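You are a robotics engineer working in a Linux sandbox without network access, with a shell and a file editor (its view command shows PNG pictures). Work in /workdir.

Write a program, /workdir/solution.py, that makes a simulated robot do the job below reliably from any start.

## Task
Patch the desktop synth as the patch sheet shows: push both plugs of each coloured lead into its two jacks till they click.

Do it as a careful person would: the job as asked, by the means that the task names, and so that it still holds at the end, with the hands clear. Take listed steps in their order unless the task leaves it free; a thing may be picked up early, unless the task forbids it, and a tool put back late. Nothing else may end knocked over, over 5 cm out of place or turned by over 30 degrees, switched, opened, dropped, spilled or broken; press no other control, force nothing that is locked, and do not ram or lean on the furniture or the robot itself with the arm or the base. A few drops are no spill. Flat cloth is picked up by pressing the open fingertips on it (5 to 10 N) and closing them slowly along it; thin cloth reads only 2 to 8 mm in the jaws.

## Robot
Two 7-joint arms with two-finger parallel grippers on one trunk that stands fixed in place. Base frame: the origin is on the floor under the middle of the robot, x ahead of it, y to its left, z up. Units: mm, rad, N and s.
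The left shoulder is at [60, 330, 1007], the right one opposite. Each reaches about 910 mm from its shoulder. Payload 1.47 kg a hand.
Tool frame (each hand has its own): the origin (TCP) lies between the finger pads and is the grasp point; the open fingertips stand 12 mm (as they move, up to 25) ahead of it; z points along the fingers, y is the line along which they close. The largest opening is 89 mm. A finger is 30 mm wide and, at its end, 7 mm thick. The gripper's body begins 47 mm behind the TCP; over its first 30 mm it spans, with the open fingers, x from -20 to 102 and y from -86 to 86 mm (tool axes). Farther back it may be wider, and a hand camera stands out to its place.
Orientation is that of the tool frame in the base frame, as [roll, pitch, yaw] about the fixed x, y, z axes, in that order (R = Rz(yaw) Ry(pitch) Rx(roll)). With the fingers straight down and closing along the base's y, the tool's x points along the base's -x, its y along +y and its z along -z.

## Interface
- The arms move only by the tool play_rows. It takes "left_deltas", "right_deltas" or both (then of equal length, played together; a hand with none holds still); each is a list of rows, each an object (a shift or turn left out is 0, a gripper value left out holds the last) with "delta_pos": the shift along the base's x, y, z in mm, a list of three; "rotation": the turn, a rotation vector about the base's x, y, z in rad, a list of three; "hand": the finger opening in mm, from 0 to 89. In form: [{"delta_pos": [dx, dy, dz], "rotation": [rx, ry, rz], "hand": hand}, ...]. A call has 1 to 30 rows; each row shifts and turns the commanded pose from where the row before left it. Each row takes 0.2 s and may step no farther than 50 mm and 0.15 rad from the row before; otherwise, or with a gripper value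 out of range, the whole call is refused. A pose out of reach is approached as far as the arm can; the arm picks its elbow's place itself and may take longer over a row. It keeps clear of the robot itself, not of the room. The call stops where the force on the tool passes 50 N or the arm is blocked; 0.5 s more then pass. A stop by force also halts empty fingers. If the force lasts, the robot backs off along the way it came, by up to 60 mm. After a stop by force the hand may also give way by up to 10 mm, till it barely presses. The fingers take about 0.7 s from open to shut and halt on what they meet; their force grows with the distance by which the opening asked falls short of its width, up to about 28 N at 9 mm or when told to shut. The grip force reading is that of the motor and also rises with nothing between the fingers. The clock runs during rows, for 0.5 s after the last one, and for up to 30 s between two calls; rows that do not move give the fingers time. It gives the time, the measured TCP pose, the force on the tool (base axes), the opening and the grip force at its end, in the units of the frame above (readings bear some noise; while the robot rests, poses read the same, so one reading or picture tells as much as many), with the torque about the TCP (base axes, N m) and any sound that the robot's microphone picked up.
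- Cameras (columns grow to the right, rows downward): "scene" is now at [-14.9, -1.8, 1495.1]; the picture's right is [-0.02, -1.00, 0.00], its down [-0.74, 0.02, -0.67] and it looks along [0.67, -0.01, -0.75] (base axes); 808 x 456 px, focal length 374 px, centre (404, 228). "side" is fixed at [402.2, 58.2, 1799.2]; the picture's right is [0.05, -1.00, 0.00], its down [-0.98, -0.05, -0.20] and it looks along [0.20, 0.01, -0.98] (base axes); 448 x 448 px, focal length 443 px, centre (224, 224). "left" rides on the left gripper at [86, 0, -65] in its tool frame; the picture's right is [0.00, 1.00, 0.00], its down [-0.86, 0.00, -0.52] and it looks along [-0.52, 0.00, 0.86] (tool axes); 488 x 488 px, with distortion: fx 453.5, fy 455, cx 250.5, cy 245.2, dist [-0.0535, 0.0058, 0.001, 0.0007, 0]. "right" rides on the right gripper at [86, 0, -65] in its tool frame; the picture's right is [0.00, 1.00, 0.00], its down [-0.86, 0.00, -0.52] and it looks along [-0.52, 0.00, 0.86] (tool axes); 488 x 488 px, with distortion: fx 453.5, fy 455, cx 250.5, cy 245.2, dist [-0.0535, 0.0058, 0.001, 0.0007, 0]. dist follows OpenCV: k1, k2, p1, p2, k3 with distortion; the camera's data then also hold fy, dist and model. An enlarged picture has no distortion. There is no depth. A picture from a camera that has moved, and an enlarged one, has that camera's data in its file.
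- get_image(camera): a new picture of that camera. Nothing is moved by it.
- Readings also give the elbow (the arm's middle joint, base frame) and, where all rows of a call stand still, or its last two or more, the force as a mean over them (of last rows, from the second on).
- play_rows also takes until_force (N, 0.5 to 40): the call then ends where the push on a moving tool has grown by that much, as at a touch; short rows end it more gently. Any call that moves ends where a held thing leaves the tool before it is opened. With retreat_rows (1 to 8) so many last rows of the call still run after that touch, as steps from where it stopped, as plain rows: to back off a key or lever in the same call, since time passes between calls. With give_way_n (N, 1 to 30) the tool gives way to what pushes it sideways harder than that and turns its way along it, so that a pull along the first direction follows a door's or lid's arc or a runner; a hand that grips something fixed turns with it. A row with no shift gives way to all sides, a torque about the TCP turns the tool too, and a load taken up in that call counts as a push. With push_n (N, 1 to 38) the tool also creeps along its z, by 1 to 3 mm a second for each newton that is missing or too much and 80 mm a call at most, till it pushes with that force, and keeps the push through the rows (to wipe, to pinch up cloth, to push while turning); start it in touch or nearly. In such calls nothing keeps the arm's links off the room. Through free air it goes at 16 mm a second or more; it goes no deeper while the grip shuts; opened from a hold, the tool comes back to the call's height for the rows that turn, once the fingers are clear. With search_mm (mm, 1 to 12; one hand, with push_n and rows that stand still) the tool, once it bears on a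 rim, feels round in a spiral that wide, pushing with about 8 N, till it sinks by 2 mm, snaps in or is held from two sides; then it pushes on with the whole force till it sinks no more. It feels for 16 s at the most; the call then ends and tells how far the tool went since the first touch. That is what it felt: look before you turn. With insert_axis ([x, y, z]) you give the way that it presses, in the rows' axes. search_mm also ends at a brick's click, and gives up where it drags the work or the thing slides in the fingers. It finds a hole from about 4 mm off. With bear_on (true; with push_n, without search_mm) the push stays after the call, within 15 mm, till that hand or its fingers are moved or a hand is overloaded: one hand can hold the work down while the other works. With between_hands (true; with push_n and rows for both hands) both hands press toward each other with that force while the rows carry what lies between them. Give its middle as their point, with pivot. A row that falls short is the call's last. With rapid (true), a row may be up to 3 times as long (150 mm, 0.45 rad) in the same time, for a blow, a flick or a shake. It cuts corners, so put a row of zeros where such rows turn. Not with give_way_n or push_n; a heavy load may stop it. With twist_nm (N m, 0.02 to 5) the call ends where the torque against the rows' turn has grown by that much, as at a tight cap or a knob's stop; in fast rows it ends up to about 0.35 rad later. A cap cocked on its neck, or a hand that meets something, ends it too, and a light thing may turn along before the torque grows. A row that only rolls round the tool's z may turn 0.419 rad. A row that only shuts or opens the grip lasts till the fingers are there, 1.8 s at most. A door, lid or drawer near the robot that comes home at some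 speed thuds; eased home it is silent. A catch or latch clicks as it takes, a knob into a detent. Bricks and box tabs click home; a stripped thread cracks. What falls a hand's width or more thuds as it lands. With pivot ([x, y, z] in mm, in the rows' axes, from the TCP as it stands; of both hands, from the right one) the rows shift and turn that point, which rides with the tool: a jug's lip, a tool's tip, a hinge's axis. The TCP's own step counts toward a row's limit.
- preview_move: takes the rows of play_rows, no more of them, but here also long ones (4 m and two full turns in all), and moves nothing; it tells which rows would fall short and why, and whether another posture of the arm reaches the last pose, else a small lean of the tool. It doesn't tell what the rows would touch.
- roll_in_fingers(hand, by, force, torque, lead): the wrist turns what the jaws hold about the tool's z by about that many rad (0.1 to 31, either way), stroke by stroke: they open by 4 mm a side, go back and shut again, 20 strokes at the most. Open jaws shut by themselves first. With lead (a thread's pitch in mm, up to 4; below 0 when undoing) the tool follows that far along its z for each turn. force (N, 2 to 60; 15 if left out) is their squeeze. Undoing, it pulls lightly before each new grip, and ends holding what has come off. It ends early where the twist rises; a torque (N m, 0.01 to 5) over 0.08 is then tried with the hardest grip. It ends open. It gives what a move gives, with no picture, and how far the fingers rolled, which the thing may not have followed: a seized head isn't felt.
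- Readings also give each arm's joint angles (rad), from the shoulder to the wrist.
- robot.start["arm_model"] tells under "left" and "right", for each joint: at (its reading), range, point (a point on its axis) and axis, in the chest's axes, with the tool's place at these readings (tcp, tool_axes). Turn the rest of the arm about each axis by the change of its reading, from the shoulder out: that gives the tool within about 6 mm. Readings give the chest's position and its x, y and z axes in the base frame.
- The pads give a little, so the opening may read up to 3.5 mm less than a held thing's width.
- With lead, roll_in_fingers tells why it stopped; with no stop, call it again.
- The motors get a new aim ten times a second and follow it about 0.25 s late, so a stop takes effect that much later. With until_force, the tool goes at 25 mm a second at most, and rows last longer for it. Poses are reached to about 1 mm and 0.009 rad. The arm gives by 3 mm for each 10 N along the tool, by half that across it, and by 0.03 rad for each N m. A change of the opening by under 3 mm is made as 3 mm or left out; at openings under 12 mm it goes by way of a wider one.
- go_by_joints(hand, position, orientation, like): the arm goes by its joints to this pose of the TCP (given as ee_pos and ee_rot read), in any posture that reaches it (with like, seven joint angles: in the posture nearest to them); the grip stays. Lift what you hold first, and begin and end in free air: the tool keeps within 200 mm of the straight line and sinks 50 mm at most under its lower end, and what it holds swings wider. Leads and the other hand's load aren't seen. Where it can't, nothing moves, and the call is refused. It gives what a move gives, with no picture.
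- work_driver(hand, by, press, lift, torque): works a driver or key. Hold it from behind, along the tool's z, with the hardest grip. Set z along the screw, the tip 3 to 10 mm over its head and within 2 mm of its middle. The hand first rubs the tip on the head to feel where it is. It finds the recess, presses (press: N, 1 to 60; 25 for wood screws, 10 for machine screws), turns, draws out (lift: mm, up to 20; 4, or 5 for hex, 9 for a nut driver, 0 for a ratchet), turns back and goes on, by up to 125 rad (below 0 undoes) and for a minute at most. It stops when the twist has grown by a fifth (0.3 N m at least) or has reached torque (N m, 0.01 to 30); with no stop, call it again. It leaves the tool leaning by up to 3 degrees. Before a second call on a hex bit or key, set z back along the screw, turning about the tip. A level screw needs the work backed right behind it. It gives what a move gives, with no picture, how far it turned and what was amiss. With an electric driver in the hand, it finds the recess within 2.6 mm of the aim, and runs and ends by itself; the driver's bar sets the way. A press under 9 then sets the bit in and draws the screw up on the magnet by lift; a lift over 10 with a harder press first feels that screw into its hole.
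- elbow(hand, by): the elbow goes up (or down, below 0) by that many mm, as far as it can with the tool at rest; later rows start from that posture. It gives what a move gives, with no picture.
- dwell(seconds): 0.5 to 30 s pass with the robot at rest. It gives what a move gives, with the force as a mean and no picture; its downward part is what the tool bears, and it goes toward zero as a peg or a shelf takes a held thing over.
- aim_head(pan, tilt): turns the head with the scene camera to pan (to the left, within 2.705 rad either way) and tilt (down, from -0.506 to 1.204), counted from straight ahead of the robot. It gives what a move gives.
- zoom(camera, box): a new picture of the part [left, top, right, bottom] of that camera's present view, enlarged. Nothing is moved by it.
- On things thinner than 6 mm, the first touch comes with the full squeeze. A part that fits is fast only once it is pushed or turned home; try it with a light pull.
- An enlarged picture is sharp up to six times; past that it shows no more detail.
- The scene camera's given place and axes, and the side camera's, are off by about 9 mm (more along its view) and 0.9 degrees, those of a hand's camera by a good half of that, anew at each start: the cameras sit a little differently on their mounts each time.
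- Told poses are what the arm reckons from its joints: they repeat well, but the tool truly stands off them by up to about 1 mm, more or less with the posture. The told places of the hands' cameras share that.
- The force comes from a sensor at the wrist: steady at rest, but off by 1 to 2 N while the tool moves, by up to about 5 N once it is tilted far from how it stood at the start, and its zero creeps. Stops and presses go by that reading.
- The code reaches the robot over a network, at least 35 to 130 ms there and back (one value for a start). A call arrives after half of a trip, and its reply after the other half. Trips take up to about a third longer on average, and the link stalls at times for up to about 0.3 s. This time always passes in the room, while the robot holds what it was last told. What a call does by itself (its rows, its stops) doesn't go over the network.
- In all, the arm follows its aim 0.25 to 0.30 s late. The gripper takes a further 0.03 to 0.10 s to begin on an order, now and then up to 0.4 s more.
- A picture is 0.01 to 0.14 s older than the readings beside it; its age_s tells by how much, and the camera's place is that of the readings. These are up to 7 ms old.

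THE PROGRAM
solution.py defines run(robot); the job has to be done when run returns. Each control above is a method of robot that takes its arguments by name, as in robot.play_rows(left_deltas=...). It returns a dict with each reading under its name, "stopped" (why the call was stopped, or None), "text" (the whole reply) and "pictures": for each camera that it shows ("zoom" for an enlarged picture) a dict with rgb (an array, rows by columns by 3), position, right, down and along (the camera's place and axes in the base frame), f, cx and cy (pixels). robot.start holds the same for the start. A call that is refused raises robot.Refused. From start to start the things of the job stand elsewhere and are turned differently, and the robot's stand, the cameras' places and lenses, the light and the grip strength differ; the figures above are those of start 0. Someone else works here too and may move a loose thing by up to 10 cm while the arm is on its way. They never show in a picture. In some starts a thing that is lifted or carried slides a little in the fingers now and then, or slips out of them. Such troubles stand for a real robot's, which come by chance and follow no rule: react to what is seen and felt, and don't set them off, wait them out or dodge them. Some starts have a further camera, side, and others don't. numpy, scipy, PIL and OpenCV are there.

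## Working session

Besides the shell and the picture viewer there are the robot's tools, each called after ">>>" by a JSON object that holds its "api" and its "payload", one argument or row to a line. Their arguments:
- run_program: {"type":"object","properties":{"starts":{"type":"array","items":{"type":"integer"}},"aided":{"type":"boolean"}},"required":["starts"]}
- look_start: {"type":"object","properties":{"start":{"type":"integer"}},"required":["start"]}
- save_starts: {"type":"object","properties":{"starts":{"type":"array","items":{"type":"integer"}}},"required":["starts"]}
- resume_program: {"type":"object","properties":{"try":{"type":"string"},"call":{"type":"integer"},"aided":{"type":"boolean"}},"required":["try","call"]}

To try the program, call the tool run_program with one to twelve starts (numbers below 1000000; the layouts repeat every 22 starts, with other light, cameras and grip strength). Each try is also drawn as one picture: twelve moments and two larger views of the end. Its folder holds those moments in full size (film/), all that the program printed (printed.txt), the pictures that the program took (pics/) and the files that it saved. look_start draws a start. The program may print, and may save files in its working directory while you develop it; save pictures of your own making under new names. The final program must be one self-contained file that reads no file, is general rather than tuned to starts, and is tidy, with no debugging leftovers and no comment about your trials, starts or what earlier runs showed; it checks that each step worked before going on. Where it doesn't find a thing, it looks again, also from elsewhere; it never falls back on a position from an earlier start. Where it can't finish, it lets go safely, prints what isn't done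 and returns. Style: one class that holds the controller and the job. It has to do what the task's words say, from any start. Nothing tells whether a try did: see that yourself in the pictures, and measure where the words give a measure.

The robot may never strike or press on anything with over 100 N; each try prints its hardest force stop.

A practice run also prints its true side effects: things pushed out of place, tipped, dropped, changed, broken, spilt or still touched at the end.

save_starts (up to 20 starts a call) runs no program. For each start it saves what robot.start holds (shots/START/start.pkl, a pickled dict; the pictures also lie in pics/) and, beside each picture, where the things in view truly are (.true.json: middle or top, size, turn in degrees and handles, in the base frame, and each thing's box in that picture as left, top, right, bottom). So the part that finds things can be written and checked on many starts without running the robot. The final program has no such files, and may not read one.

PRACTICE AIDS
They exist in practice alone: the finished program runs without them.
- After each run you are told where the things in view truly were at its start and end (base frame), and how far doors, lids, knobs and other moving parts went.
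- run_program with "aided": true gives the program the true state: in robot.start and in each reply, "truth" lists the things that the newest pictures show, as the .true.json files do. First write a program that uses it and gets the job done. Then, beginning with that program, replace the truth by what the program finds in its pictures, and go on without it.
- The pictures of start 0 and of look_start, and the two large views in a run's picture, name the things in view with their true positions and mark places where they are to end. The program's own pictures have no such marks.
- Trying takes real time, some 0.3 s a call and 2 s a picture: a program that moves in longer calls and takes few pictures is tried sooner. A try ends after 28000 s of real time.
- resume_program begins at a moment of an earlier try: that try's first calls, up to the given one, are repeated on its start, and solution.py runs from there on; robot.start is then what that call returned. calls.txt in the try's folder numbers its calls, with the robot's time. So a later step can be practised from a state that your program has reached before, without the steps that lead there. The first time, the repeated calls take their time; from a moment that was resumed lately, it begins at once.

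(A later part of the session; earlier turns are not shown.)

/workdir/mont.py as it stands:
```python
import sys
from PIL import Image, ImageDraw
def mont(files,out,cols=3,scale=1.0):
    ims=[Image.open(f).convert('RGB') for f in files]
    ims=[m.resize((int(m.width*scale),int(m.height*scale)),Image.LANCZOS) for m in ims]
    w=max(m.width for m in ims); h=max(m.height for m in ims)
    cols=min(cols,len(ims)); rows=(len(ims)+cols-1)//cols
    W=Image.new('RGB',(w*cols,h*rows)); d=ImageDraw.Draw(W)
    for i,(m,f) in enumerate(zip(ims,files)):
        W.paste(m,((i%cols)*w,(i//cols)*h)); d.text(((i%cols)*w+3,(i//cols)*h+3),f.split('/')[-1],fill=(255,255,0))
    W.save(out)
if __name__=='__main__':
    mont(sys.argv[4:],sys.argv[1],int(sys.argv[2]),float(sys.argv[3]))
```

```bash
cd /workdir; ls; ls runs | tail -20; wc -l src/*.py; cat s.sh z.sh
```

```text
__pycache__
base.py
base2.py
base3.py
build.sh
cal.pkl
cal.py
cal2.pkl
cal3.pkl
cal_val.pkl
colstat.py
dev.py
e1.py
e2.py
e3.py
e4.py
e5.py
e6.py
ed.py
exp.py
geo.py
hov.py
ins.pkl
jack.py
kin.py
masks.py
mkexp.py
mont.py
pic.py
pics
plug.py
pr.py
pr2.py
pv.py
rs.py
runs
s.sh
shots
solution.py
src
src_013
src_021
start0
t.py
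v
z.sh
021_start9
022_start8
023_start14
023_start2
023_start3
023_start4
023_start5
023_start7
023_start8
023_start9
024_start11
024_start12
024_start13
024_start15
024_start16
024_start17
024_start18
024_start19
024_start20
024_start26
  136 src/a_head.py
  176 src/b_see.py
  178 src/c_plug.py
  459 src/d_arm.py
  136 src/e_plan.py
  412 src/f_act.py
  220 src/g_job.py
   10 src/y_dbg.py
   12 src/z_run.py
 1739 total
#!/bin/bash
# condensed log of a try
grep -v '   \.' $1/log.txt | grep -v " jacks \| survey \| press \| carry room\| close \| touch \|heard: snap\| patch " | sed 's/array//g; s/  */ /g' | cut -c1-${2:-170}
#!/bin/bash
# montage of the last zoom of each given try
f=""; for d in "$@"; do f="$f $(ls $d/pics/*_zoom.png | sort -V | tail -1)"; done
python3 /workdir/mont.py /workdir/v/a.png ${COLS:-2} ${SC:-0.9} $f
```

```bash
cd /workdir; cat src/a_head.py src/d_arm.py
```

```text
"""Patches the desktop synth as its patch sheet shows."""
import itertools
from collections import namedtuple

import cv2
import numpy as np
from scipy.optimize import least_squares
from scipy.spatial.distance import cdist
from scipy.spatial.transform import Rotation

UP = np.array([0.0, 0.0, 1.0])
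HANDS = ("left", "right")

# Hue range (degrees) and range of saturation of each lead.
COLOURS = {
    "red": (-9, 10, 0.66, 1.01), "orange": (14, 40, 0.66, 1.01), "yellow": (42, 68, 0.48, 1.01),
    "green": (100, 160, 0.33, 1.01), "blue": (198, 238, 0.45, 1.01), "purple": (250, 294, 0.38, 1.01),
    "pink": (-54, -3, 0.22, 0.66),
}

# The synth in its own axes (mm): right, away and up from the middle of its front row.
PITCH, ROW_GAP, SYNTH_HEIGHT = 42.0, 50.0, 58.0
JACKS = np.array([[(k % 8 - 3.5) * PITCH, k // 8 * ROW_GAP, 0.0] for k in range(16)])

# A plug (mm). Its place is its shoulder, where the pin leaves the barrel; its axis points along the pin.
RADIUS, BARREL, CONE, PIN = 7.0, 30.0, 10.0, 30.0
Plug = namedtuple("Plug", "shoulder axis")

# The hand in its own axes (mm).
FINGER_TIP, FINGER_HALF, OPEN, AJAR = 25.0, 15.0, 89.0, 24.0
CAMERA_EYE = np.array([86.0, 0.0, -65.0])
CAMERA_AXES = np.column_stack([[0, 1, 0], [-0.8567, 0, -0.5158], [-0.5158, 0, 0.8567]])

# How far off a hand camera usually sits (shift, turn) and the readings of joints 2 to 6 are.
FAULT_SIZES = np.repeat([3.0, 0.008, 0.002], [3, 3, 5])

# A stop on the arm's way: the tool's pose and the joint angles for it.
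Stop = namedtuple("Stop", "position rotation joints")

# A way to take a plug: the tool's pose, the side it comes from, the plug in the tool's axes and the opening.
Grasp = namedtuple("Grasp", "position rotation side held opening")
POOR = 6.0  # grasps that cost this much are a last resort


def unit(v):
    v = np.asarray(v, float)
    return v / np.linalg.norm(v, axis=-1, keepdims=True)


def frame(z, x):
    """The rotation with this z axis and its x axis as near to x as can be."""
    z = unit(z)
    x = unit(x - z * np.dot(x, z))
    return np.column_stack([x, np.cross(z, x), z])


def turn(vector):
    return cv2.Rodrigues(np.asarray(vector, float))[0]


def turn_between(start, end):
    return Rotation.from_matrix(end @ start.T).as_rotvec()


def middle_of(plug):
    """The middle of a plug's barrel."""
    return plug.shoulder - plug.axis * BARREL / 2


def softened(errors):
    """Errors with the large ones scaled down, so that strays do not sway a fit."""
    return errors / (1 + errors * errors) ** 0.25


def heading(angle):
    return np.array([np.cos(angle), np.sin(angle), 0.0])


def synth_axes(yaw):
    return np.column_stack([heading(yaw - np.pi / 2), heading(yaw), UP])


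def project(view, points):
    """Pixels and depths of points in a picture."""
    local = (np.asarray(points, float) - view["eye"]) @ view["axes"]
    depth = np.maximum(local[..., 2], 1e-3)
    x, y = local[..., 0] / depth, local[..., 1] / depth
    k1, k2, p1, p2, k3 = view["dist"]
    r2 = np.minimum(x * x + y * y, 2.0)
    gain = 1 + r2 * (k1 + r2 * (k2 + r2 * k3))
    x, y = x * gain + 2 * p1 * x * y + p2 * (r2 + 2 * x * x), y * gain + p1 * (r2 + 2 * y * y) + 2 * p2 * x * y
    return np.stack([view["cx"] + view["f"] * x, view["cy"] + view["fy"] * y], -1), depth


def sample(image, pixels, outside=0.0):
    """The values of a one-channel image at an array of pixels."""
    flat = np.clip(pixels, -1e4, 1e4).astype(np.float32).reshape(-1, 2)
    padded = np.resize(flat, (len(flat) // 512 + 1, 512, 2))
    values = cv2.remap(image, padded, None, cv2.INTER_LINEAR, borderValue=outside)
    return values.ravel()[:len(flat)].reshape(pixels.shape[:-1])


def plane_grid(origin, axes, across, along, step):
    a, b = np.meshgrid(np.arange(across[0], across[1] + step / 2, step), np.arange(along[0], along[1] + step / 2, step))
    return origin + a[..., None] * axes[:, 0] + b[..., None] * axes[:, 1]


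class Setback(Exception):
    """A step did not work out and has to be tried anew."""


class Patcher:
    """Drives the robot and does the job: each lead goes to its front jack first, then to its back jack."""

    def __init__(self, robot):
        self.robot = robot
        self.state = robot.start
        self.models = robot.start["arm_model"]
        self.pan = robot.start["head pan, tilt"][0]
        self.faults = {hand: np.zeros(len(FAULT_SIZES)) for hand in HANDS}
        self.orders = {hand: self.reading(hand) for hand in HANDS}
        self.hull = self.tool_hull()
        self.hand = None          # the arm at work; the other one is parked
        self.held = None          # the plug in its fingers, in the tool's axes
        self.synth = None         # [x, y, z, yaw] of the synth's front row
        self.synth_by_hand = {}   # the same as each arm measures it
        self.free_width = (-300.0, 300.0)
        self.patch = {}
        self.loose = {}           # for each colour its loose plugs as last seen
        self.missed = []          # where the fingers lately failed to take a plug
        self.seated = set()       # the jacks with a plug in them
        self.proud = set()        # those of them whose plug is not all the way home
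        self.stuck = set()        # those whose plug did not click under a full push
        self.clicks = 0
        self.sweeps = 0

    # ---- the arm's kinematics and the room it has ----

    def forward(self, hand, joints):
        """The tool's position and rotation and the joints' points and axes at these angles."""
        model = self.models[hand]
        rotation, shift, points, axes = np.eye(3), np.array(self.state["chest position"], float), [], []
        for point, axis, angle in zip(np.array(model["point"]), unit(model["axis"]), joints - np.array(model["at"])):
            points.append(rotation @ point + shift)
            axes.append(rotation @ axis)
            rotation = rotation @ turn(axis * angle)
            shift = points[-1] - rotation @ point
        return rotation @ model["tcp"] + shift, rotation @ model["tool_axes"], np.array(points), np.array(axes)

    def shoulder(self, hand):
        return np.add(self.state["chest position"], self.models[hand]["point"][0])

    def ranges(self, hand):
        """The least and greatest joint angles to use: well within the limits, with the elbow bent."""
        low, high = np.array(self.models[hand]["range"]).T + [[0.27], [-0.27]]
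        low[3], high[3] = 0.72, 2.9
        return low, high

    def posture(self, hand, position, rotation):
        """Elbow-up joint angles for a tool pose, or None."""
        low, high = self.ranges(hand)
        wrist = position - rotation[:, 2] * 247 - self.shoulder(hand)
        bearing = np.arctan2(wrist[1], wrist[0])
        if np.linalg.norm(wrist) > 720 or abs(bearing) > 1.7:
            return None
        pitch = np.arctan2(rotation[:, 2] @ heading(bearing), -rotation[2, 2])
        joints = np.array([bearing * self.models[hand]["axis"][0][2], 0.5, 0, 1.5, 0, 1.0 - pitch, 0])
        _, rest, _, axes = self.forward(hand, joints)
        joints[6] = np.arctan2(np.cross(rest[:, 0], rotation[:, 0]) @ axes[6], rest[:, 0] @ rotation[:, 0])
        for _ in range(40):
            joints = np.clip(joints, low, high)
            now, turned, points, axes = self.forward(hand, joints)
            error = np.append((position - now) / 300, turn_between(turned, rotation))
            if np.linalg.norm(error) < 2e-3:
                return joints if abs(joints[2]) < 0.9 else None
            slopes = np.vstack([np.cross(axes, now - points).T / 300, axes.T])
            weights = np.array([1, 1, 0.25, 1, 1, 1, 1]) * np.where((joints <= low) | (joints >= high), 0.05, 1)
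            change = weights * (slopes.T @ np.linalg.solve((slopes * weights) @ slopes.T + 1e-3 * np.eye(6), error))
            joints = joints + change * min(1, 0.3 / abs(change).max())
        return None

    @staticmethod
    def tool_hull():
        """Points on the hand with its fingers ajar; the first eight are the corners of the fingertips."""
        inner = AJAR / 2
        slices = [(FINGER_TIP, 15, inner + 7), (17, 15, inner + 13), (5, 15, inner + 13), (-10, 15, inner + 14),
                  (-22, 13, inner + 19), (-33, 12, 48), (-45, 12, 65), (-60, 12, 62), (-47, 20, 45), (-60, 25, 52),
                  (-80, 31, 52), (-110, 38, 52), (-150, 38, 46), (-175, 36, 52)]
        points = [(x, y, FINGER_TIP) for x in (-15, 15) for y in (-inner - 7, -inner, inner, inner + 7)]
        for z, half, width in slices[1:]:
            points += [(x, y, z) for x in (-half, half) for y in np.linspace(-width, width, 2 + int(width // 6))
                       if abs(y) >= inner or z < -20]
        points += [(x, y, z) for x, z in ((79, -81), (99, -68), (113, -90), (93, -102)) for y in (-14, 0, 14)]
        points += [(45 * np.cos(a), 45 * np.sin(a), z) for a in np.arange(8) * np.pi / 4 for z in (-210, -250)]
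        return np.array(points, float)

    def place(self, local):
        """Base-frame position of a point given in the synth's axes."""
        return self.synth[:3] + np.asarray(local, float) @ synth_axes(self.synth[3]).T

    def local(self, points):
        return (points - self.synth[:3]) @ synth_axes(self.synth[3])

    @property
    def table(self):
        return self.synth[2] - SYNTH_HEIGHT

    def solids(self):
        """Boxes (left, right, front, back, top) round the synth, its knobs and its seated plugs."""
        boxes = [(-196, 196, -37, 135, 2), (-162, 162, 91, 117, 21)]
        for u, v, _ in JACKS[sorted(self.seated)]:
            boxes += [(u - 8, u + 8, v - 8, v + 8, 31), (u - 4, u + 4, v - 4, v + 4, 40)]
        return boxes

    def distances(self, points, boxes):
        """Each point's distance from the nearest box, below 0 inside one."""
        u0, u1, v0, v1, top = np.array(boxes, float).T
        u, v, w = np.moveaxis(self.local(points)[..., None], -2, 0)
        gaps = np.stack([np.maximum(u0 - u, u - u1), np.maximum(v0 - v, v - v1), w - top])
        return (np.linalg.norm(np.maximum(gaps, 0), axis=0) + np.minimum(gaps.max(0), 0)).min(-1)

    def clearances(self, points, cords=False):
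        """Each point's distance from the table, the synth, its plugs, the sheet and what may flank the table.

        With cords, the room that the loops of patched leads may take counts too.
        """
        far = 2000
        left, right = self.free_width
        boxes = self.solids() + [(-far, far, -far, far, -SYNTH_HEIGHT), (-260, 260, 150, far, 400),
                                 (-far, left, -260, far, 85), (right, far, -260, far, 85)]
        if cords:
            boxes += [(u - 30, u + 30, v - 15, v + 30, 75) for u, v, _ in JACKS[sorted(self.seated)]]
        return self.distances(points, boxes)

    def room(self, position, rotation, cords=False):
        """The hand's clearance at a pose."""
        return self.clearances(position + self.hull @ rotation.T, cords).min()

    def wrist_room(self, hand, joints):
        _, _, points, axes = self.forward(hand, joints)
        return self.clearances(points[5] + np.outer([-25, 0, 25], axes[5])).min() - 42

    def strain(self, hand, position, rotation):
        """How far the arm has to fold for a pose: 0 for an easy one, infinite for one out of reach."""
        joints = self.posture(hand, position, rotation)
        if joints is None or self.wrist_room(hand, joints) < 4:
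            return np.inf
        return 10 * max(0, joints[3] - 2.35) + 5 * max(0, -0.85 - joints[5])

    def reaches(self, hand, position, rotation):
        return self.strain(hand, position, rotation) < np.inf

    # ---- moving ----

    def reading(self, hand):
        rotation = Rotation.from_euler("xyz", self.state[hand + "_ee_rot"]).as_matrix()
        return np.array(self.state[hand + "_ee_pos"], float), rotation

    def actual(self, hand, position, rotation):
        """Where the hand truly is when the arm, in about its present posture, reckons it at this pose."""
        spin, shift = self.sag(self.forward(hand, self.joints(hand))[2:], self.faults[hand])
        return spin @ position + shift, spin @ rotation

    def reckoned(self, hand, joints, position, rotation):
        """The pose to ask of the arm, at about these angles, for the hand to get to this true pose."""
        spin, shift = self.sag(self.forward(hand, joints)[2:], self.faults[hand])
        return (position - shift) @ spin, spin.T @ rotation

    def pose(self):
        """Where the working hand is."""
        return self.actual(self.hand, *self.reading(self.hand))

    def aim(self):
        """Where the working hand has been sent."""
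        return self.actual(self.hand, *self.orders[self.hand])

    def joints(self, hand):
        return np.array(self.state[hand + "_joint angles"], float)

    def force(self):
        return np.array(self.state[self.hand + "_wrist_force"], float)

    def width(self):
        return self.state[self.hand + "_width"]

    def note(self, reply):
        """Keeps a reply's readings and counts the clicks heard."""
        self.state = reply
        self.clicks += any(line.startswith("heard") and ("snap" in line or "click" in line)
                           for line in reply["text"].splitlines())

    def play(self, path, step=40.0, opening=None, **options):
        """Moves through (position, rotation) poses; True if nothing stopped the hand on the way."""
        hand = self.hand
        (position, rotation), rows = self.orders[hand], []
        for pose in path:
            goal, turned = self.reckoned(hand, self.joints(hand), *pose)
            shift, spin = goal - position, turn_between(rotation, turned)
            count = int(max(1, np.ceil(np.linalg.norm(shift) / step), np.ceil(np.linalg.norm(spin) / 0.12)))
            rows += [{"delta_pos": (shift / count).tolist(), "rotation": (spin / count).tolist()} for _ in range(count)]
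            position, rotation = goal, turned
        if opening is not None:
            rows[0]["hand"] = opening
        for first in range(0, len(rows), 30):
            self.note(self.robot.play_rows(**{hand + "_deltas": rows[first:first + 30]}, **options))
            self.trace(hand, position, len(rows), options)  #dbg
            if self.state["stopped"] or "out of reach" in self.state["text"]:
                self.orders[hand] = self.reading(hand)
                return False
        self.orders[hand] = position, rotation
        return True

    def move(self, position, rotation=None, **options):
        return self.play([(position, self.aim()[1] if rotation is None else rotation)], **options)

    def shift(self, offset, **options):
        return self.move(self.aim()[0] + offset, **options)

    def grip(self, opening):
        self.note(self.robot.play_rows(**{self.hand + "_deltas": [{"hand": opening}]}))

    def between(self, first, last):
        """The tool poses on the way from one set of joint angles to another."""
        count = 3 + int(abs(last - first).max() / 0.15)
< truncated lines 325-331 >
...at last by rows along the same way."""
        hand = self.hand
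        position, rotation = self.reckoned(hand, stop.joints, stop.position, stop.rotation)
        orientation = Rotation.from_matrix(rotation).as_euler("xyz").tolist()
        try:
            self.note(self.robot.go_by_joints(hand=hand, position=position.tolist(), orientation=orientation,
                                              like=stop.joints.tolist()))
            self.orders[hand] = position, rotation
            self.trace(hand, position, 0, "joints")  #dbg
        except self.robot.Refused:
            self.log("REFUSED", self.joints(hand), stop.joints)  #dbg
            if splits:
                self.swing(self.stop_at((self.joints(hand) + stop.joints) / 2), splits - 1)
                self.swing(stop, splits - 1)
            else:
                self.play(self.between(self.joints(hand), stop.joints)[1:-1] + [stop[:2]])
        if self.state["stopped"] or np.linalg.norm(self.pose()[0] - stop.position) > 8:
            self.orders[hand] = self.reading(hand)
            raise Setback(f"the {hand} arm was stopped on its way")

    def within_reach(self, position, rotation):
        """The position, drawn toward the shoulder or away from it as far as the arm needs."""
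        inward = unit((self.shoulder(self.hand) - position) * [1, 1, 0])
        for back in (0, 10, 20, 35, 50, 70, -20, -40, -70):
            if self.posture(self.hand, position + inward * back, rotation) is not None:
                return position + inward * back
        return position

    def routes(self, position, rotation):
        """Lists of stops that lead to a pose or to above it: the direct ones first, then those with a detour."""
        ends = []
        for lift in (0, 40, 80, 130, 190):
            end = self.within_reach(position + UP * lift, rotation)
            joints = self.posture(self.hand, end, rotation)
            if joints is not None:
                ends.append(Stop(end, rotation, joints))
                yield ends[-1:]
        low, high = self.ranges(self.hand)
        for end in ends:
            for shoulder, elbow, wrist in itertools.product((-0.35, 0), (0, -0.35, 0.35), (0, -0.35, 0.35)):
                bent = (self.joints(self.hand) + end.joints) / 2 + [0, shoulder, 0, elbow, 0, wrist, 0]
                yield [self.stop_at(np.clip(bent, low, high)), end]
            yield [self.parking(), end]

    def way(self, position, rotation):
        """The first route from here to a pose that leaves ample room, or else the roomiest: (room, stops)."""
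        here, best = self.joints(self.hand), (-np.inf, [])
        ample = min(25, self.room(*self.stop_at(here)[:2], cords=True) - 3)
        for stops in self.routes(position, rotation):
            postures = [here] + [stop.joints for stop in stops]
            room = min(self.room(*pose, cords=True) for leg in zip(postures, postures[1:]) for pose in self.between(*leg))
            best = max(best, (room, stops), key=lambda route: route[0])
            if room > ample:
                break
        return best

    def travel(self, position, rotation, opening=None):
        """Takes the empty hand to a pose in free air, over whatever lies between."""
        room, stops = self.way(position, rotation)
        for _ in range(4):
            here, turned = self.aim()
            higher = self.within_reach(here + UP * 45, turned)
            if room > (12 if self.room(here, turned, cords=True) > 35 else 25) or self.posture(self.hand, higher, turned) is None:
                break
            self.move(higher)
            room, stops = self.way(position, rotation)
        if room < 25 or len(stops) > 1: self.log("detour", room, len(stops))  #dbg
        if room < -5:
            raise Setback("there is no free way for the arm")
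        for stop in stops:
            self.swing(stop)
        if (opening is not None and abs(opening - self.width()) > 3) or np.linalg.norm(stops[-1].position - position) > 1:
            if not self.play([(position, rotation)] * 3, opening=opening):
                raise Setback("the hand was stopped on its way down")

    def parking(self):
        """Where the working arm is out of the way and out of the head camera's sight."""
        bearing = self.pan + (0.6 if self.hand == "left" else -0.6)
        position, rotation = self.shoulder(self.hand) + heading(bearing) * 370 + UP * 90, frame(-UP, heading(bearing))
        return Stop(position, rotation, self.posture(self.hand, position, rotation))

    def use(self, hand):
        """Makes this the arm at work (None for neither) and parks the other one."""
        if self.hand not in (None, hand):
            self.travel(*self.parking()[:2])
        self.hand = hand
        if hand is not None:
            if hand not in self.synth_by_hand:
                self.calibrate()
            self.synth = self.synth_by_hand[hand]

    # ---- looking ----

    def picture(self):
        """A picture from the working hand's camera, once the arm has come to rest."""
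        self.note(self.robot.dwell(seconds=0.5))
        view = self.develop(self.robot.get_image(camera=self.hand)["pictures"][self.hand])
        view["told"] = view["eye"], view["axes"], self.forward(self.hand, self.joints(self.hand))[2:]
        return self.corrected(view, self.faults[self.hand])

    def head_picture(self, points=None):
        """A picture from the head camera, enlarged to these points if there are any."""
        view = self.develop(self.robot.get_image(camera="scene")["pictures"]["scene"])
        if points is None:
            return view
        pixels, size = project(view, points)[0], np.array(view["grey"].shape[::-1])
        corner = np.clip(pixels.min(0), 0, size - 40)
        box = np.append(corner, np.clip(pixels.max(0), corner + 40, size))
        return self.develop(self.robot.zoom(camera="scene", box=box.astype(int).tolist())["pictures"]["zoom"])

    def viewpoint(self, target, distance, ahead, aside, twist=0.0, others=()):
        """A reachable tool pose from which the camera sees target, slanted by about these angles (degrees).

        Its line of sight differs clearly from those of the other views.
        """
        reach = target - self.shoulder(self.hand)
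        bearing = np.arctan2(reach[1], reach[0]) + np.radians(twist)
        changes = itertools.product((0, 12, 24, 36, -12, -24, -36, -48), (0, -15, 15), (0, 50, 100))
        for more, across, farther in sorted(changes, key=lambda change: np.abs(change) @ [1, 1.4, 0.27]):
            slant = np.tan(np.radians([min(ahead + more, 58), aside + across]))
            along = unit(slant[0] * heading(bearing) + slant[1] * heading(bearing + np.pi / 2) - UP)
            if any(along @ view["axes"][:, 2] > np.cos(np.radians(14)) for view in others):
                continue
            rotation = frame(along, heading(bearing - np.pi / 2)) @ CAMERA_AXES.T
            rotation = frame(rotation[:, 2], rotation[:, 0])
            position = target - along * (distance + farther) - rotation @ CAMERA_EYE
            if self.room(position, rotation, cords=True) > 35 and self.strain(self.hand, position, rotation) < 3.5:
                return position, rotation
        return None

    def look(self, target, *station, others=()):
        """A picture of target from a viewpoint, or None if the arm gets to none."""
        pose = self.viewpoint(target, *station, others=others)
        if pose is None:
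            return None
        try:
            self.travel(*pose, opening=OPEN)
        except Setback:
            self.log("SETBACK in look")  #dbg
            return None
        return self.picture()

    def calibrate(self):
        """Measures the synth's pose with the working arm, and the faults of that arm and its camera along with it."""
        hand = self.hand
        for ahead in (25, 10, 40):
            view = self.look(self.place([0, 35, 0]), 420, ahead, 0)
            score, pose = self.refine_panel(view, self.synth, 32) if view else (0, None)
            if score > 0.6:
                break
        else:
            raise Setback(f"the {hand} camera does not see the synth")
        self.synth, sightings, misfit = pose, [], np.inf
        stations = [None, (0, 280, 20, 0, 0), (-70, 230, 15, 15, 30), (-60, 210, 43, 0, 0), (60, 210, 43, 0, 0),
                    (70, 230, 15, -15, -30), (0, 240, 30, -20, 0), (0, 240, 30, 20, 0)]
        for station in stations:
            view = view if station is None else self.look(self.place([station[0], 20, 0]), *station[1:])
            numbers, places = self.find_jacks(view, self.synth) if view else ([], None)
            empty = [k for k, jack in enumerate(numbers) if jack not in self.seated]
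            if len(empty) >= 3:
                sightings.append((view, np.take(numbers, empty), project(view, places[empty])[0]))
                if len(sightings) > 1:
                    self.synth, self.faults[hand], misfit = self.adjust(sightings, self.synth, self.faults[hand])
                self.log("jacks", len(numbers), self.synth, self.faults[hand] / FAULT_SIZES, misfit)  #dbg
        if len(sightings) < 3 or misfit > 1:
            self.faults[hand] = np.zeros(len(FAULT_SIZES))
            raise Setback(f"the {hand} camera does not make out the jacks")
        for other, known in self.synth_by_hand.items():
            if np.linalg.norm((known - self.synth) * [1, 1, 0, 150]) > 12:
                self.synth_by_hand[other] = self.synth
        self.synth_by_hand[hand] = self.synth

    def follow_synth(self):
        """Looks whether the synth has been moved; the jacks that are seen empty."""
        view = self.look(self.place([0, 35, 0]), 400, 20, 0)
        if view is None:
            return []
        x, y, z, yaw = pose = self.synth
        stayed = self.match_panel(view, pose[:3], 3, [z], [yaw], 3.0)[0]
        score, rough = self.match_panel(view, pose[:3], 120, [z], yaw + np.radians(np.arange(-30, 31, 2)), 3.0)
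        if score > max(0.55, stayed + 0.08):
            pose = self.refine_panel(view, rough, 0)[1]
        numbers, places = self.find_jacks(view, pose)
        empty = np.array([k not in self.seated for k in numbers], bool)

        def misfit(change):
            jacks = pose[:3] + np.append(change[:2], 0) + JACKS[numbers] @ synth_axes(pose[3] + change[2] / 150).T
            return np.append((jacks - places)[empty, :2].ravel(), change * [0.05, 0.05, 0.2])

        change = least_squares(misfit, np.zeros(3), loss="soft_l1", f_scale=0.4).x
        change = pose + [change[0], change[1], 0, change[2] / 150] - self.synth
        self.log("follow", round(stayed, 2), round(score, 2), numbers, change * [1, 1, 1, 150])  #dbg
        if np.linalg.norm(change * [1, 1, 0, 150]) > 0.9:
            self.synth_by_hand = {hand: known + change for hand, known in self.synth_by_hand.items()}
            self.synth = self.synth_by_hand[self.hand]
        return numbers

    def find_synth(self):
        """Finds the synth with the head camera, turning the head if need be."""
        tilt = self.state["head pan, tilt"][1]
        for offset in (0, 0.3, -0.3, 0.7, -0.7):
            if offset:
                self.state = self.robot.aim_head(pan=self.pan + offset, tilt=tilt)
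            score, pose = self.find_panel(self.head_picture())
            if score > 0.6:
                self.synth = pose
                close = self.head_picture(self.place([(u, v, 0) for u in (-260, 260) for v in (-90, 190)]))
                score, self.synth = self.refine_panel(close, pose, 40)
                self.log("synth", score, self.synth)  #dbg
                if score > 0.7:
                    return
        raise Setback("the synth was not found")

    def find_patch(self):
        """Reads the sheet with the head camera, or else with a hand's."""
        patch = self.read_sheet(self.head_picture(self.place([(u, 200, w) for u in (-260, 260) for w in (20, 340)])), self.synth)
        for aside in (0, 70, -70):
            if patch is None:
                self.use(self.nearer_hand(self.synth[:3]))
                sight = unit(self.place([0, 200, 170]) - self.place([aside, -150, 330]))
                rotation = frame(sight, synth_axes(self.synth[3])[:, 0]) @ CAMERA_AXES.T
                self.travel(self.place([aside, -150, 330]) - rotation @ CAMERA_EYE, frame(rotation[:, 2], rotation[:, 0]), OPEN)
                patch = self.read_sheet(self.picture(), self.synth)
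        if patch is None:
            raise Setback("the patch sheet could not be read")
        self.patch = patch
        self.log("patch", patch)  #dbg

    def survey(self, colours):
        """Notes roughly where these leads' plugs lie, as the head camera sees them; the order in which to take them.

        Leads in front of the synth come first, but not from under the plugs of another one.
        """
        height = RADIUS - SYNTH_HEIGHT
        view = self.head_picture(self.place([(u, v, height) for u in (-470, 470) for v in (-220, 220)]))
        points = plane_grid(self.place([0, 0, height]), synth_axes(self.synth[3]), (-460, 460), (-230, 210), 2.0).reshape(-1, 3)
        box = self.place([(u, v, w) for u in (-203, 203) for v in (-40, 250) for w in (4, -SYNTH_HEIGHT)])
        directions = np.array([heading(angle) for angle in np.arange(36) * np.pi / 18])
        for colour in colours:
            cv2.fillConvexPoly(self.mask(view, colour), cv2.convexHull(project(view, box)[0].astype(np.int32)), 0)
            guesses = self.guess_plugs([view], colour, points, directions)
            self.loose[colour] = plugs = [plug for score, plug in guesses if score > 0.72][:2]
            self.log("survey", colour, [(round(float(s), 2), self.local(p.shoulder).round()) for s, p in guesses[:4]])  #dbg
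            if len(plugs) == 2 and np.linalg.norm(plugs[0].shoulder - plugs[1].shoulder) < 90:
                self.widen(plugs)

        def rank(colour):
            cord = points[sample(self.mask(view, colour), project(view, points)[0]) > 0.5]
            others = [self.spine(plug) for name, plugs in self.loose.items() if name != colour for plug in plugs]
            pinned = len(cord) and any(cdist(other, cord).min() < 4 for other in others)
            places = [self.local(plug.shoulder) for plug in self.loose[colour]]
            return np.mean([v + abs(u) / 3 for u, v, _ in places] or [500]) + 120 * pinned

        self.log("ranks", {colour: round(rank(colour)) for colour in colours})  #dbg
        return sorted(colours, key=rank)

    def widen(self, plugs):
        """Where plugs lie, the table is free of furniture."""
        across = [self.local(middle_of(plug))[0] for plug in plugs]
        self.free_width = (min([self.free_width[0]] + [u - 48 for u in across]),
                           max([self.free_width[1]] + [u + 48 for u in across]))

    def nearer_hand(self, point):
        return min(HANDS, key=lambda hand: np.linalg.norm(point - self.shoulder(hand)))
```

```bash
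cd /workdir; sed -n 183,198p src/d_arm.py; cat src/e_plan.py src/g_job.py
```

```text
    def grip(self, opening):
        self.note(self.robot.play_rows(**{self.hand + "_deltas": [{"hand": opening}]}))

    def between(self, first, last):
        """The tool poses on the way from one set of joint angles to another."""
        count = 3 + int(abs(last - first).max() / 0.15)
        return [self.forward(self.hand, first + (last - first) * t)[:2] for t in np.linspace(0, 1, count)]

    def stop_at(self, joints):
        return Stop(*self.forward(self.hand, joints)[:2], joints)

    def swing(self, stop, splits=2):
        """Goes to a stop by the joints; where that is refused, in halves, or at last by rows along the same way."""
        hand = self.hand
        position, rotation = self.reckoned(hand, stop.joints, stop.position, stop.rotation)
        orientation = Rotation.from_matrix(rotation).as_euler("xyz").tolist()
    # ---- planning a grasp ----

    @staticmethod
    def grasp(plug, side, slant, gap, depth, flipped=False):
        """The grasp from one side with the fingers at slant (degrees) to the plug, the camera at its cord end.

        The fingertips end gap short of the shoulder and reach depth past the plug's axis.
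        """
        sine, cosine = np.sin(np.radians(slant)), np.cos(np.radians(slant))
        rotation = frame(plug.axis * cosine - side * sine, (-plug.axis * sine - side * cosine) * (-1 if flipped else 1))
        position = (plug.shoulder - plug.axis * (gap + FINGER_HALF * sine + FINGER_TIP * cosine)
                    + side * (FINGER_HALF * abs(cosine) + FINGER_TIP * sine - depth))
        return Grasp(position, rotation, side, Plug((plug.shoulder - position) @ rotation, plug.axis @ rotation), AJAR)

    @staticmethod
    def gripped(held):
        """The places on the barrel that lie between the pads, by their distance from the shoulder, 0.5 mm apart."""
        stations = np.arange(0.25, BARREL, 0.5)
        x, _, z = (held.shoulder - stations[:, None] * held.axis).T
        return stations[(abs(x) < FINGER_HALF) & (z < FINGER_TIP) & (z > -12)]

    def contact(self, held):
        """The length of barrel that lies between the pads."""
        return 0.5 * len(self.gripped(held))

    def swivelled(self, held, offset):
        """The held plug after it has turned between the pads so far that its tip is off by this much."""
        pivot = self.gripped(held).mean() if self.contact(held) else 0.0
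        axis = unit(held.axis + offset / (PIN + pivot))
        return Plug(held.shoulder + (axis - held.axis) * pivot, axis)

    @staticmethod
    def holding(held, shoulder, axis, side):
        """The tool pose that puts the held plug at this place, with the hand on this side of it."""
        rotation = frame(axis, side) @ frame(held.axis, -UP).T
        return shoulder - rotation @ held.shoulder, rotation

    def upright(self, held, jack, height, bearing):
        """The tool pose, pointing along bearing, that holds the shoulder at this height over a jack."""
        return self.holding(held, self.place(JACKS[jack]) + UP * height, -UP, -heading(bearing))

    def bearing(self, hand, jack):
        """The direction in which the hand best points at a jack."""
        reach = self.place(JACKS[jack]) - self.shoulder(hand)
        return (np.arctan2(reach[1], reach[0]) + self.synth[3]) / 2

    def insertion(self, hand, held, jack):
        """The cheapest (cost, bearing) at which the held plug can be set into a jack, or None."""
        natural = self.bearing(hand, jack)
        options = []
        for offset in np.radians([0, -12, 12, -25, 25, -40, 40, -55, 55]):
            room = self.room(*self.upright(held, jack, 16, natural + offset))
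            if room > 1.5:
                options.append((abs(offset) * 3 + max(0, 8 - room) * 0.3, natural + offset))
        best = (np.inf, None)
        for cost, bearing in sorted(options):
            if cost < best[0]:
                cost += max(self.strain(hand, *self.upright(held, jack, height, bearing)) for height in (12, 80))
                best = min(best, (cost, bearing), key=lambda option: option[0])
        return best if best[0] < np.inf else None

    def clutter(self, views, grasp):
        """The share of the fingertips' room that every view shows taken by some lead."""
        tips = np.array([(x, sign * (grasp.opening / 2 + y), z) for x in range(-15, 16, 5) for y in (0, 2.5, 5, 7.5, 9.5)
                         for sign in (-1, 1) for z in (FINGER_TIP, FINGER_TIP - 5)])
        points = grasp.position + tips @ grasp.rotation.T
        for view in views:
            if "leads" not in view:
                view["leads"] = np.max([self.mask(view, colour) for colour in COLOURS], 0)
        return np.min([sample(view["leads"], project(view, points)[0]) for view in views], 0).mean() if views else 0

    def grasps(self, plug, slants, gaps, flips, views):
        """The (cost, grasp) pairs that keep the hand clear of everything, cheapest first."""
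        level = abs(plug.axis[2]) < 0.1
        top = frame(plug.axis, UP if abs(plug.axis[2]) < 0.97 else -heading(self.synth[3]))
        found = []
        for roll in np.radians([0, -7, 7] if level else [0, -15, 15, -30, 30, -50, 50, -70, 70, -90, 90, -120, 120, -150, 150, 180]):
            side = top[:, 0] * np.cos(roll) + top[:, 1] * np.sin(roll)
            for slant, gap, flipped in itertools.product(slants, gaps, flips):
                for depth in (16, 12, 9, 6.7, 5.5, 4):
                    grasp = self.grasp(plug, side, slant, gap, depth, flipped)
                    rooms = self.clearances(grasp.position + self.hull @ grasp.rotation.T)
                    if rooms[:8].min() > (-1 if level else 2) and rooms[8:].min() > 3:
                        break
                else:
                    continue
                thin = not -20 < gap < BARREL
                contact = 10 if thin else self.contact(grasp.held)
                if contact < 8 or any(self.room(grasp.position + side * back, grasp.rotation) < 4 for back in (20, 45)):
                    continue
                choices = [grasp._replace(opening=opening) for opening in ((16.0, 12.0) if thin else (AJAR, 19.0))]
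                shares = [self.clutter(views, choice) for choice in choices]
                narrow = int(shares[1] + 0.01 < shares[0])
                missed = any(np.linalg.norm(grasp.position - place) < 7 for place in self.missed)
                cost = (0.35 * max(0, 15 - contact) + 0.6 * max(0, 5.5 - depth) + 0.5 * (gap < 3) + abs(roll) + flipped
                        + 0.25 * max(0, 10 - rooms[24:].min()) + 45 * shares[narrow] + 0.3 * narrow + POOR * missed)
                found.append((cost, choices[narrow]))
        return sorted(found, key=lambda option: option[0])

    def can_take(self, hand, grasp):
        return all(self.reaches(hand, grasp.position + grasp.side * back, grasp.rotation) for back in (0, 50))

    def twists(self, plugs, grasp, jack):
        """Whether this grasp leaves the lead's other end on the side away from its jack, which kinks the cord."""
        partners = dict(self.patch.values())
        if jack not in partners or len(plugs) != 2:
            return False
        aside = (np.mean([plug.shoulder for plug in plugs], 0) - grasp.position) @ grasp.rotation[:, 1]
        return aside * (JACKS[partners[jack]] - JACKS[jack])[0] < 0

    def plan_insertion(self, hand, plugs, jack, views=()):
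        """The best (cost, plug, grasp) with which this arm can take one of the plugs to the jack, or None."""
        best, insertions = None, {}
        slants = (42, 50, 57, 65) if jack >= 8 else (50, 57, 65, 72, 79)
        for plug in plugs:
            for cost, grasp in self.grasps(plug, slants, (4, -1, -6), (False,), views)[:60]:
                if cost >= POOR or (best is not None and cost >= best[0]):
                    break
                key = tuple(np.round(grasp.held.shoulder, 1))
                if key not in insertions:
                    insertions[key] = self.insertion(hand, grasp.held, jack)
                if insertions[key]:
                    cost += insertions[key][0] + 3 * self.twists(plugs, grasp, jack)
                    if (best is None or cost < best[0]) and self.can_take(hand, grasp):
                        best = (cost, plug, grasp)
        return best

    def plan_shift(self, hand, plugs, views=()):
        """The best (cost, plug, grasp) with which this arm can take one of the plugs at all, if need be by cord or pin."""
        options = []
        for plug, (extra, gaps) in itertools.product(plugs, ((0, (4, -1, -8, 12)), (1, (36, 46, -33)), (3, (56,)))):
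            grasps = self.grasps(plug, (90, 78, 102, 65, 115, 50, 130), gaps, (False, True), views)
            options += [(cost + extra, plug, grasp) for cost, grasp in grasps[:100]]
        options.sort(key=lambda option: option[0])
        return next((option for option in options if self.can_take(hand, option[2])), None)

    # ---- the job ----

    def places(self, colour):
        """Where to look for a loose plug of this colour, the likeliest place first."""
        known = self.loose.get(colour, [])
        places = [np.mean([middle_of(plug) for plug in known], 0)] if known else []
        if self.anchor(colour) is not None:
            u = JACKS[self.anchor(colour)][0]
            spots = [(u, -85, -30), (u, 30, 10), (u - 110, -70, -30), (u + 110, -70, -30), (u - 110, 50, 0), (u + 110, 50, 0)]
        else:
            height = RADIUS - SYNTH_HEIGHT
            spots = [(u, -125, height) for u in (0, -150, 150, -300, 300)]
            spots += [(u, v, height) for u in (-300, 300) for v in (20, 130)] + [(-90, 30, 10), (90, 30, 10)]
        return places + [self.place(spot) for spot in spots]

    def hand_for(self, colour, jack, place):
        """The arm that suits a plug near this place and its jack best."""
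        def cost(hand):
            plan = self.plan_insertion(hand, self.loose.get(colour, []), jack)
            far = [np.linalg.norm((point - self.shoulder(hand))[:2]) for point in (place, self.place(JACKS[jack]))]
            return max(far[0], far[1] - 130) + (-200 if plan else 0) - 40 * (hand == self.hand)
        return min(HANDS, key=cost)

    def search(self, colour, jack):
        """The loose plugs of this colour and the views that show them; none if they are nowhere to be seen."""
        places, checked = self.places(colour), set()
        for number, place in enumerate(places):
            self.use(self.hand_for(colour, jack, place))
            if self.hand not in checked:
                self.follow_synth()
                checked.add(self.hand)
            plugs, views = self.observe(colour, place)
            if plugs:
                self.loose[colour] = plugs
                return plugs, views
            if number == 0 and self.anchor(colour) is None:
                self.use(None)
                self.survey([colour])
                places[1:1] = [plug.shoulder for plug in self.loose[colour]]
        self.loose[colour] = []
        return [], []

    def choose(self, colour, jack, plugs, views):
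        """Picks the arm and the grasp: (plug, grasp, views, whether the grasp suits the jack)."""
        for swaps in range(3):
            other = HANDS[1 - HANDS.index(self.hand)]
            plan = direct = self.plan_insertion(self.hand, plugs, jack, views)
            swap = not direct and swaps == 0 and self.plan_insertion(other, plugs, jack, views)
            if not direct and not swap:
                plan = self.plan_shift(self.hand, plugs, views)
            if plan:
                _, plug, grasp = plan
                self.log("plan", self.hand, "direct" if direct else "shift", plan[0], self.local(plug.shoulder), grasp.side, grasp.held.shoulder, np.degrees(np.arccos(grasp.held.axis[2])), grasp.opening, self.twists(plugs, grasp, jack))  #dbg
                return plug, grasp, views, direct is not None
            if swaps == 2 or not (swap or self.plan_shift(other, plugs, views)):
                break
            self.use(other)
            self.follow_synth()
            plugs, views = self.observe(colour, middle_of(plugs[0]))
        raise Setback("the plug lies where the fingers cannot take it")

    def connect(self, colour, jack, plugs, views):
        """One go at getting one of these plugs into the jack, or to where the next go can."""
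        for plug, socket in itertools.product(plugs, self.patch[colour]):
            u, v, w = self.local(plug.shoulder) - JACKS[socket]
            if np.hypot(u, v) < 4 and w < PIN - 4 and plug.axis[2] < -0.95:
                self.seated.add(socket)
                self.proud.add(socket)
                return
        plug, grasp, views, direct = self.choose(colour, jack, plugs, views)
        self.take(colour, plug, grasp, views)
        self.loose[colour] = []
        insertion = self.insertion(self.hand, self.held, jack) if direct else None
        if insertion is None:
            return self.lay(colour, grasp.side, jack)
        if self.anchor(colour) is None:
            self.bring_lead(colour, jack, grasp.side, insertion[1])
        else:
            self.bring_end(jack, grasp.side, insertion[1])
        self.insert(colour, jack, insertion[1])

    def low_views(self, target):
        """Pictures of a place on the panel from low down, which show how high its plugs stand."""
        views = []
        for ahead, aside in ((42, 0), (35, 25), (35, -25)):
            views += filter(None, [self.look(target + UP * 15, 200, ahead, aside, others=views)])
        if not views:
            raise Setback("the arm cannot look at the plugs")
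        return views

    def mend(self, colour, jack):
        """Pushes home a plug that stands proud, or plugs it in anew if a push has failed before."""
        self.use(self.nearer_hand(self.place(JACKS[jack])))
        self.follow_synth()
        score, plug = self.fit_standing(self.low_views(self.place(JACKS[jack])), colour, jack)
        self.log("mend", score, self.local(plug.shoulder) - JACKS[jack], jack in self.stuck)  #dbg
        self.seated.remove(jack)
        self.proud.remove(jack)
        self.loose[colour] = [plug]
        if score < 0.45:
            raise Setback("the plug is not seen in its jack")
        if jack in self.stuck:
            self.reseat(colour, plug, jack)
        else:
            self.finish(plug, jack)

    def recover(self, colour, jack):
        """Frees the hand after a setback: a plug that it still holds is put down."""
        if self.held is None:
            return
        for _ in range(2):
            try:
                if self.holds():
                    return self.lay(colour, UP, jack)
            except Setback as setback:
                self.log("SETBACK in recover", setback)  #dbg
        self.let_go(UP * 15 - self.aim()[1][:, 2] * 50)

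    def prepare(self):
        """Finds the synth, reads the sheet and finds the leads; the colours in the order to take them."""
        if self.synth is None:
            for hand in HANDS:
                self.hand = hand
                self.swing(self.parking())
            self.hand = None
        self.use(None)
        self.find_synth()
        self.find_patch()
        for hand in HANDS:
            self.use(hand)
        self.use(None)
        return self.survey(list(COLOURS))

    def done(self, jack):
        return jack in self.seated and jack not in self.proud

    def patch_lead(self, colour):
        for jack in self.patch[colour]:
            setbacks = 0
            for _ in range(8):
                if self.done(jack) or setbacks == 4 or (jack >= 8 and self.anchor(colour) is None):
                    break
                self.mark(colour, jack)  #dbg
                try:
                    if jack in self.proud:
                        self.mend(colour, jack)
                        continue
                    plugs, views = self.search(colour, jack)
                    if not plugs:
                        break
                    self.connect(colour, jack, plugs, views)
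                except (Setback, self.robot.Refused) as setback:
                    self.log("SETBACK", colour, jack, setback)  #dbg
                    self.head_picture(self.place([(u, v, 0) for u in (-300, 300) for v in (-200, 200)]))  #dbg
                    setbacks += 1
                    self.recover(colour, jack)

    def inspect(self):
        """Checks that each seated plug is still there and stands no higher than its neighbours."""
        for side in (-1, 1):
            self.use(self.nearer_hand(self.place([side * 84, 25, 0])))
            empty = self.follow_synth()
            views, heights = self.low_views(self.place([side * 84, 25, 0])), {}
            for colour, jacks in self.patch.items():
                for jack in jacks:
                    if self.done(jack) and JACKS[jack][0] * side > 0:
                        score, plug = self.fit_standing(views, colour, jack)
                        self.log("inspect", colour, jack, score, self.local(plug.shoulder) - JACKS[jack], jack in empty)  #dbg
                        if score > 0.45:
                            heights[jack] = plug.shoulder[2] - self.synth[2]
                        elif jack in empty:
                            self.seated.remove(jack)
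                            self.loose[colour] = []
            usual = np.clip(np.median(list(heights.values()) or [0]), -1.5, 0.5)
            self.proud.update(jack for jack, height in heights.items() if height > usual + 1.4)
            self.log("PROUD", self.proud, usual)  #dbg

    def missing(self):
        return [(colour, jack) for colour, jacks in self.patch.items() for jack in jacks if not self.done(jack)]

    def work(self):
        """Patches all leads, in further rounds for those that are found wanting; True if the last round was inspected."""
        order, inspected = [], False
        for _ in range(5):
            try:
                order, inspected = order or self.prepare(), False
                for colour in order:
                    self.patch_lead(colour)
                self.mark("inspection", 0)  #dbg
                self.inspect()
                inspected = True
                if not self.missing():
                    break
            except (Setback, self.robot.Refused) as setback:
                print(f"Setback: {setback}.")
        return inspected

    def run(self):
        inspected = self.work()
        try:
            self.use(None)
        except (Setback, self.robot.Refused) as setback:
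            print(f"The arm is not parked: {setback}.")
        self.head_picture(self.place([(u, v, 0) for u in (-300, 300) for v in (-200, 200)]))  #dbg
        missing = [f"{colour} ({'front' if jack < 8 else 'back'} row)" for colour, jack in self.missing()]
        if not self.patch:
            print("Nothing is patched.")
        elif missing:
            print("Not plugged in: " + ", ".join(missing) + ".")
        else:
            print("All leads are patched." if inspected else "All plugs have clicked, but they could not be inspected.")

    def mark(self, *what):  #dbg
        import pickle  #dbg
        self.log("==== ", *what)  #dbg
        keep = {k: v for k, v in self.__dict__.items() if k not in ("robot", "state", "hull", "orders")}  #dbg
        keep["loose"] = {c: [tuple(p) for p in ps] for c, ps in self.loose.items()}  #dbg
        with open("marks.pkl", "ab") as f:  #dbg
            pickle.dump((CALLS[0], what, keep), f)  #dbg
  #dbg
```

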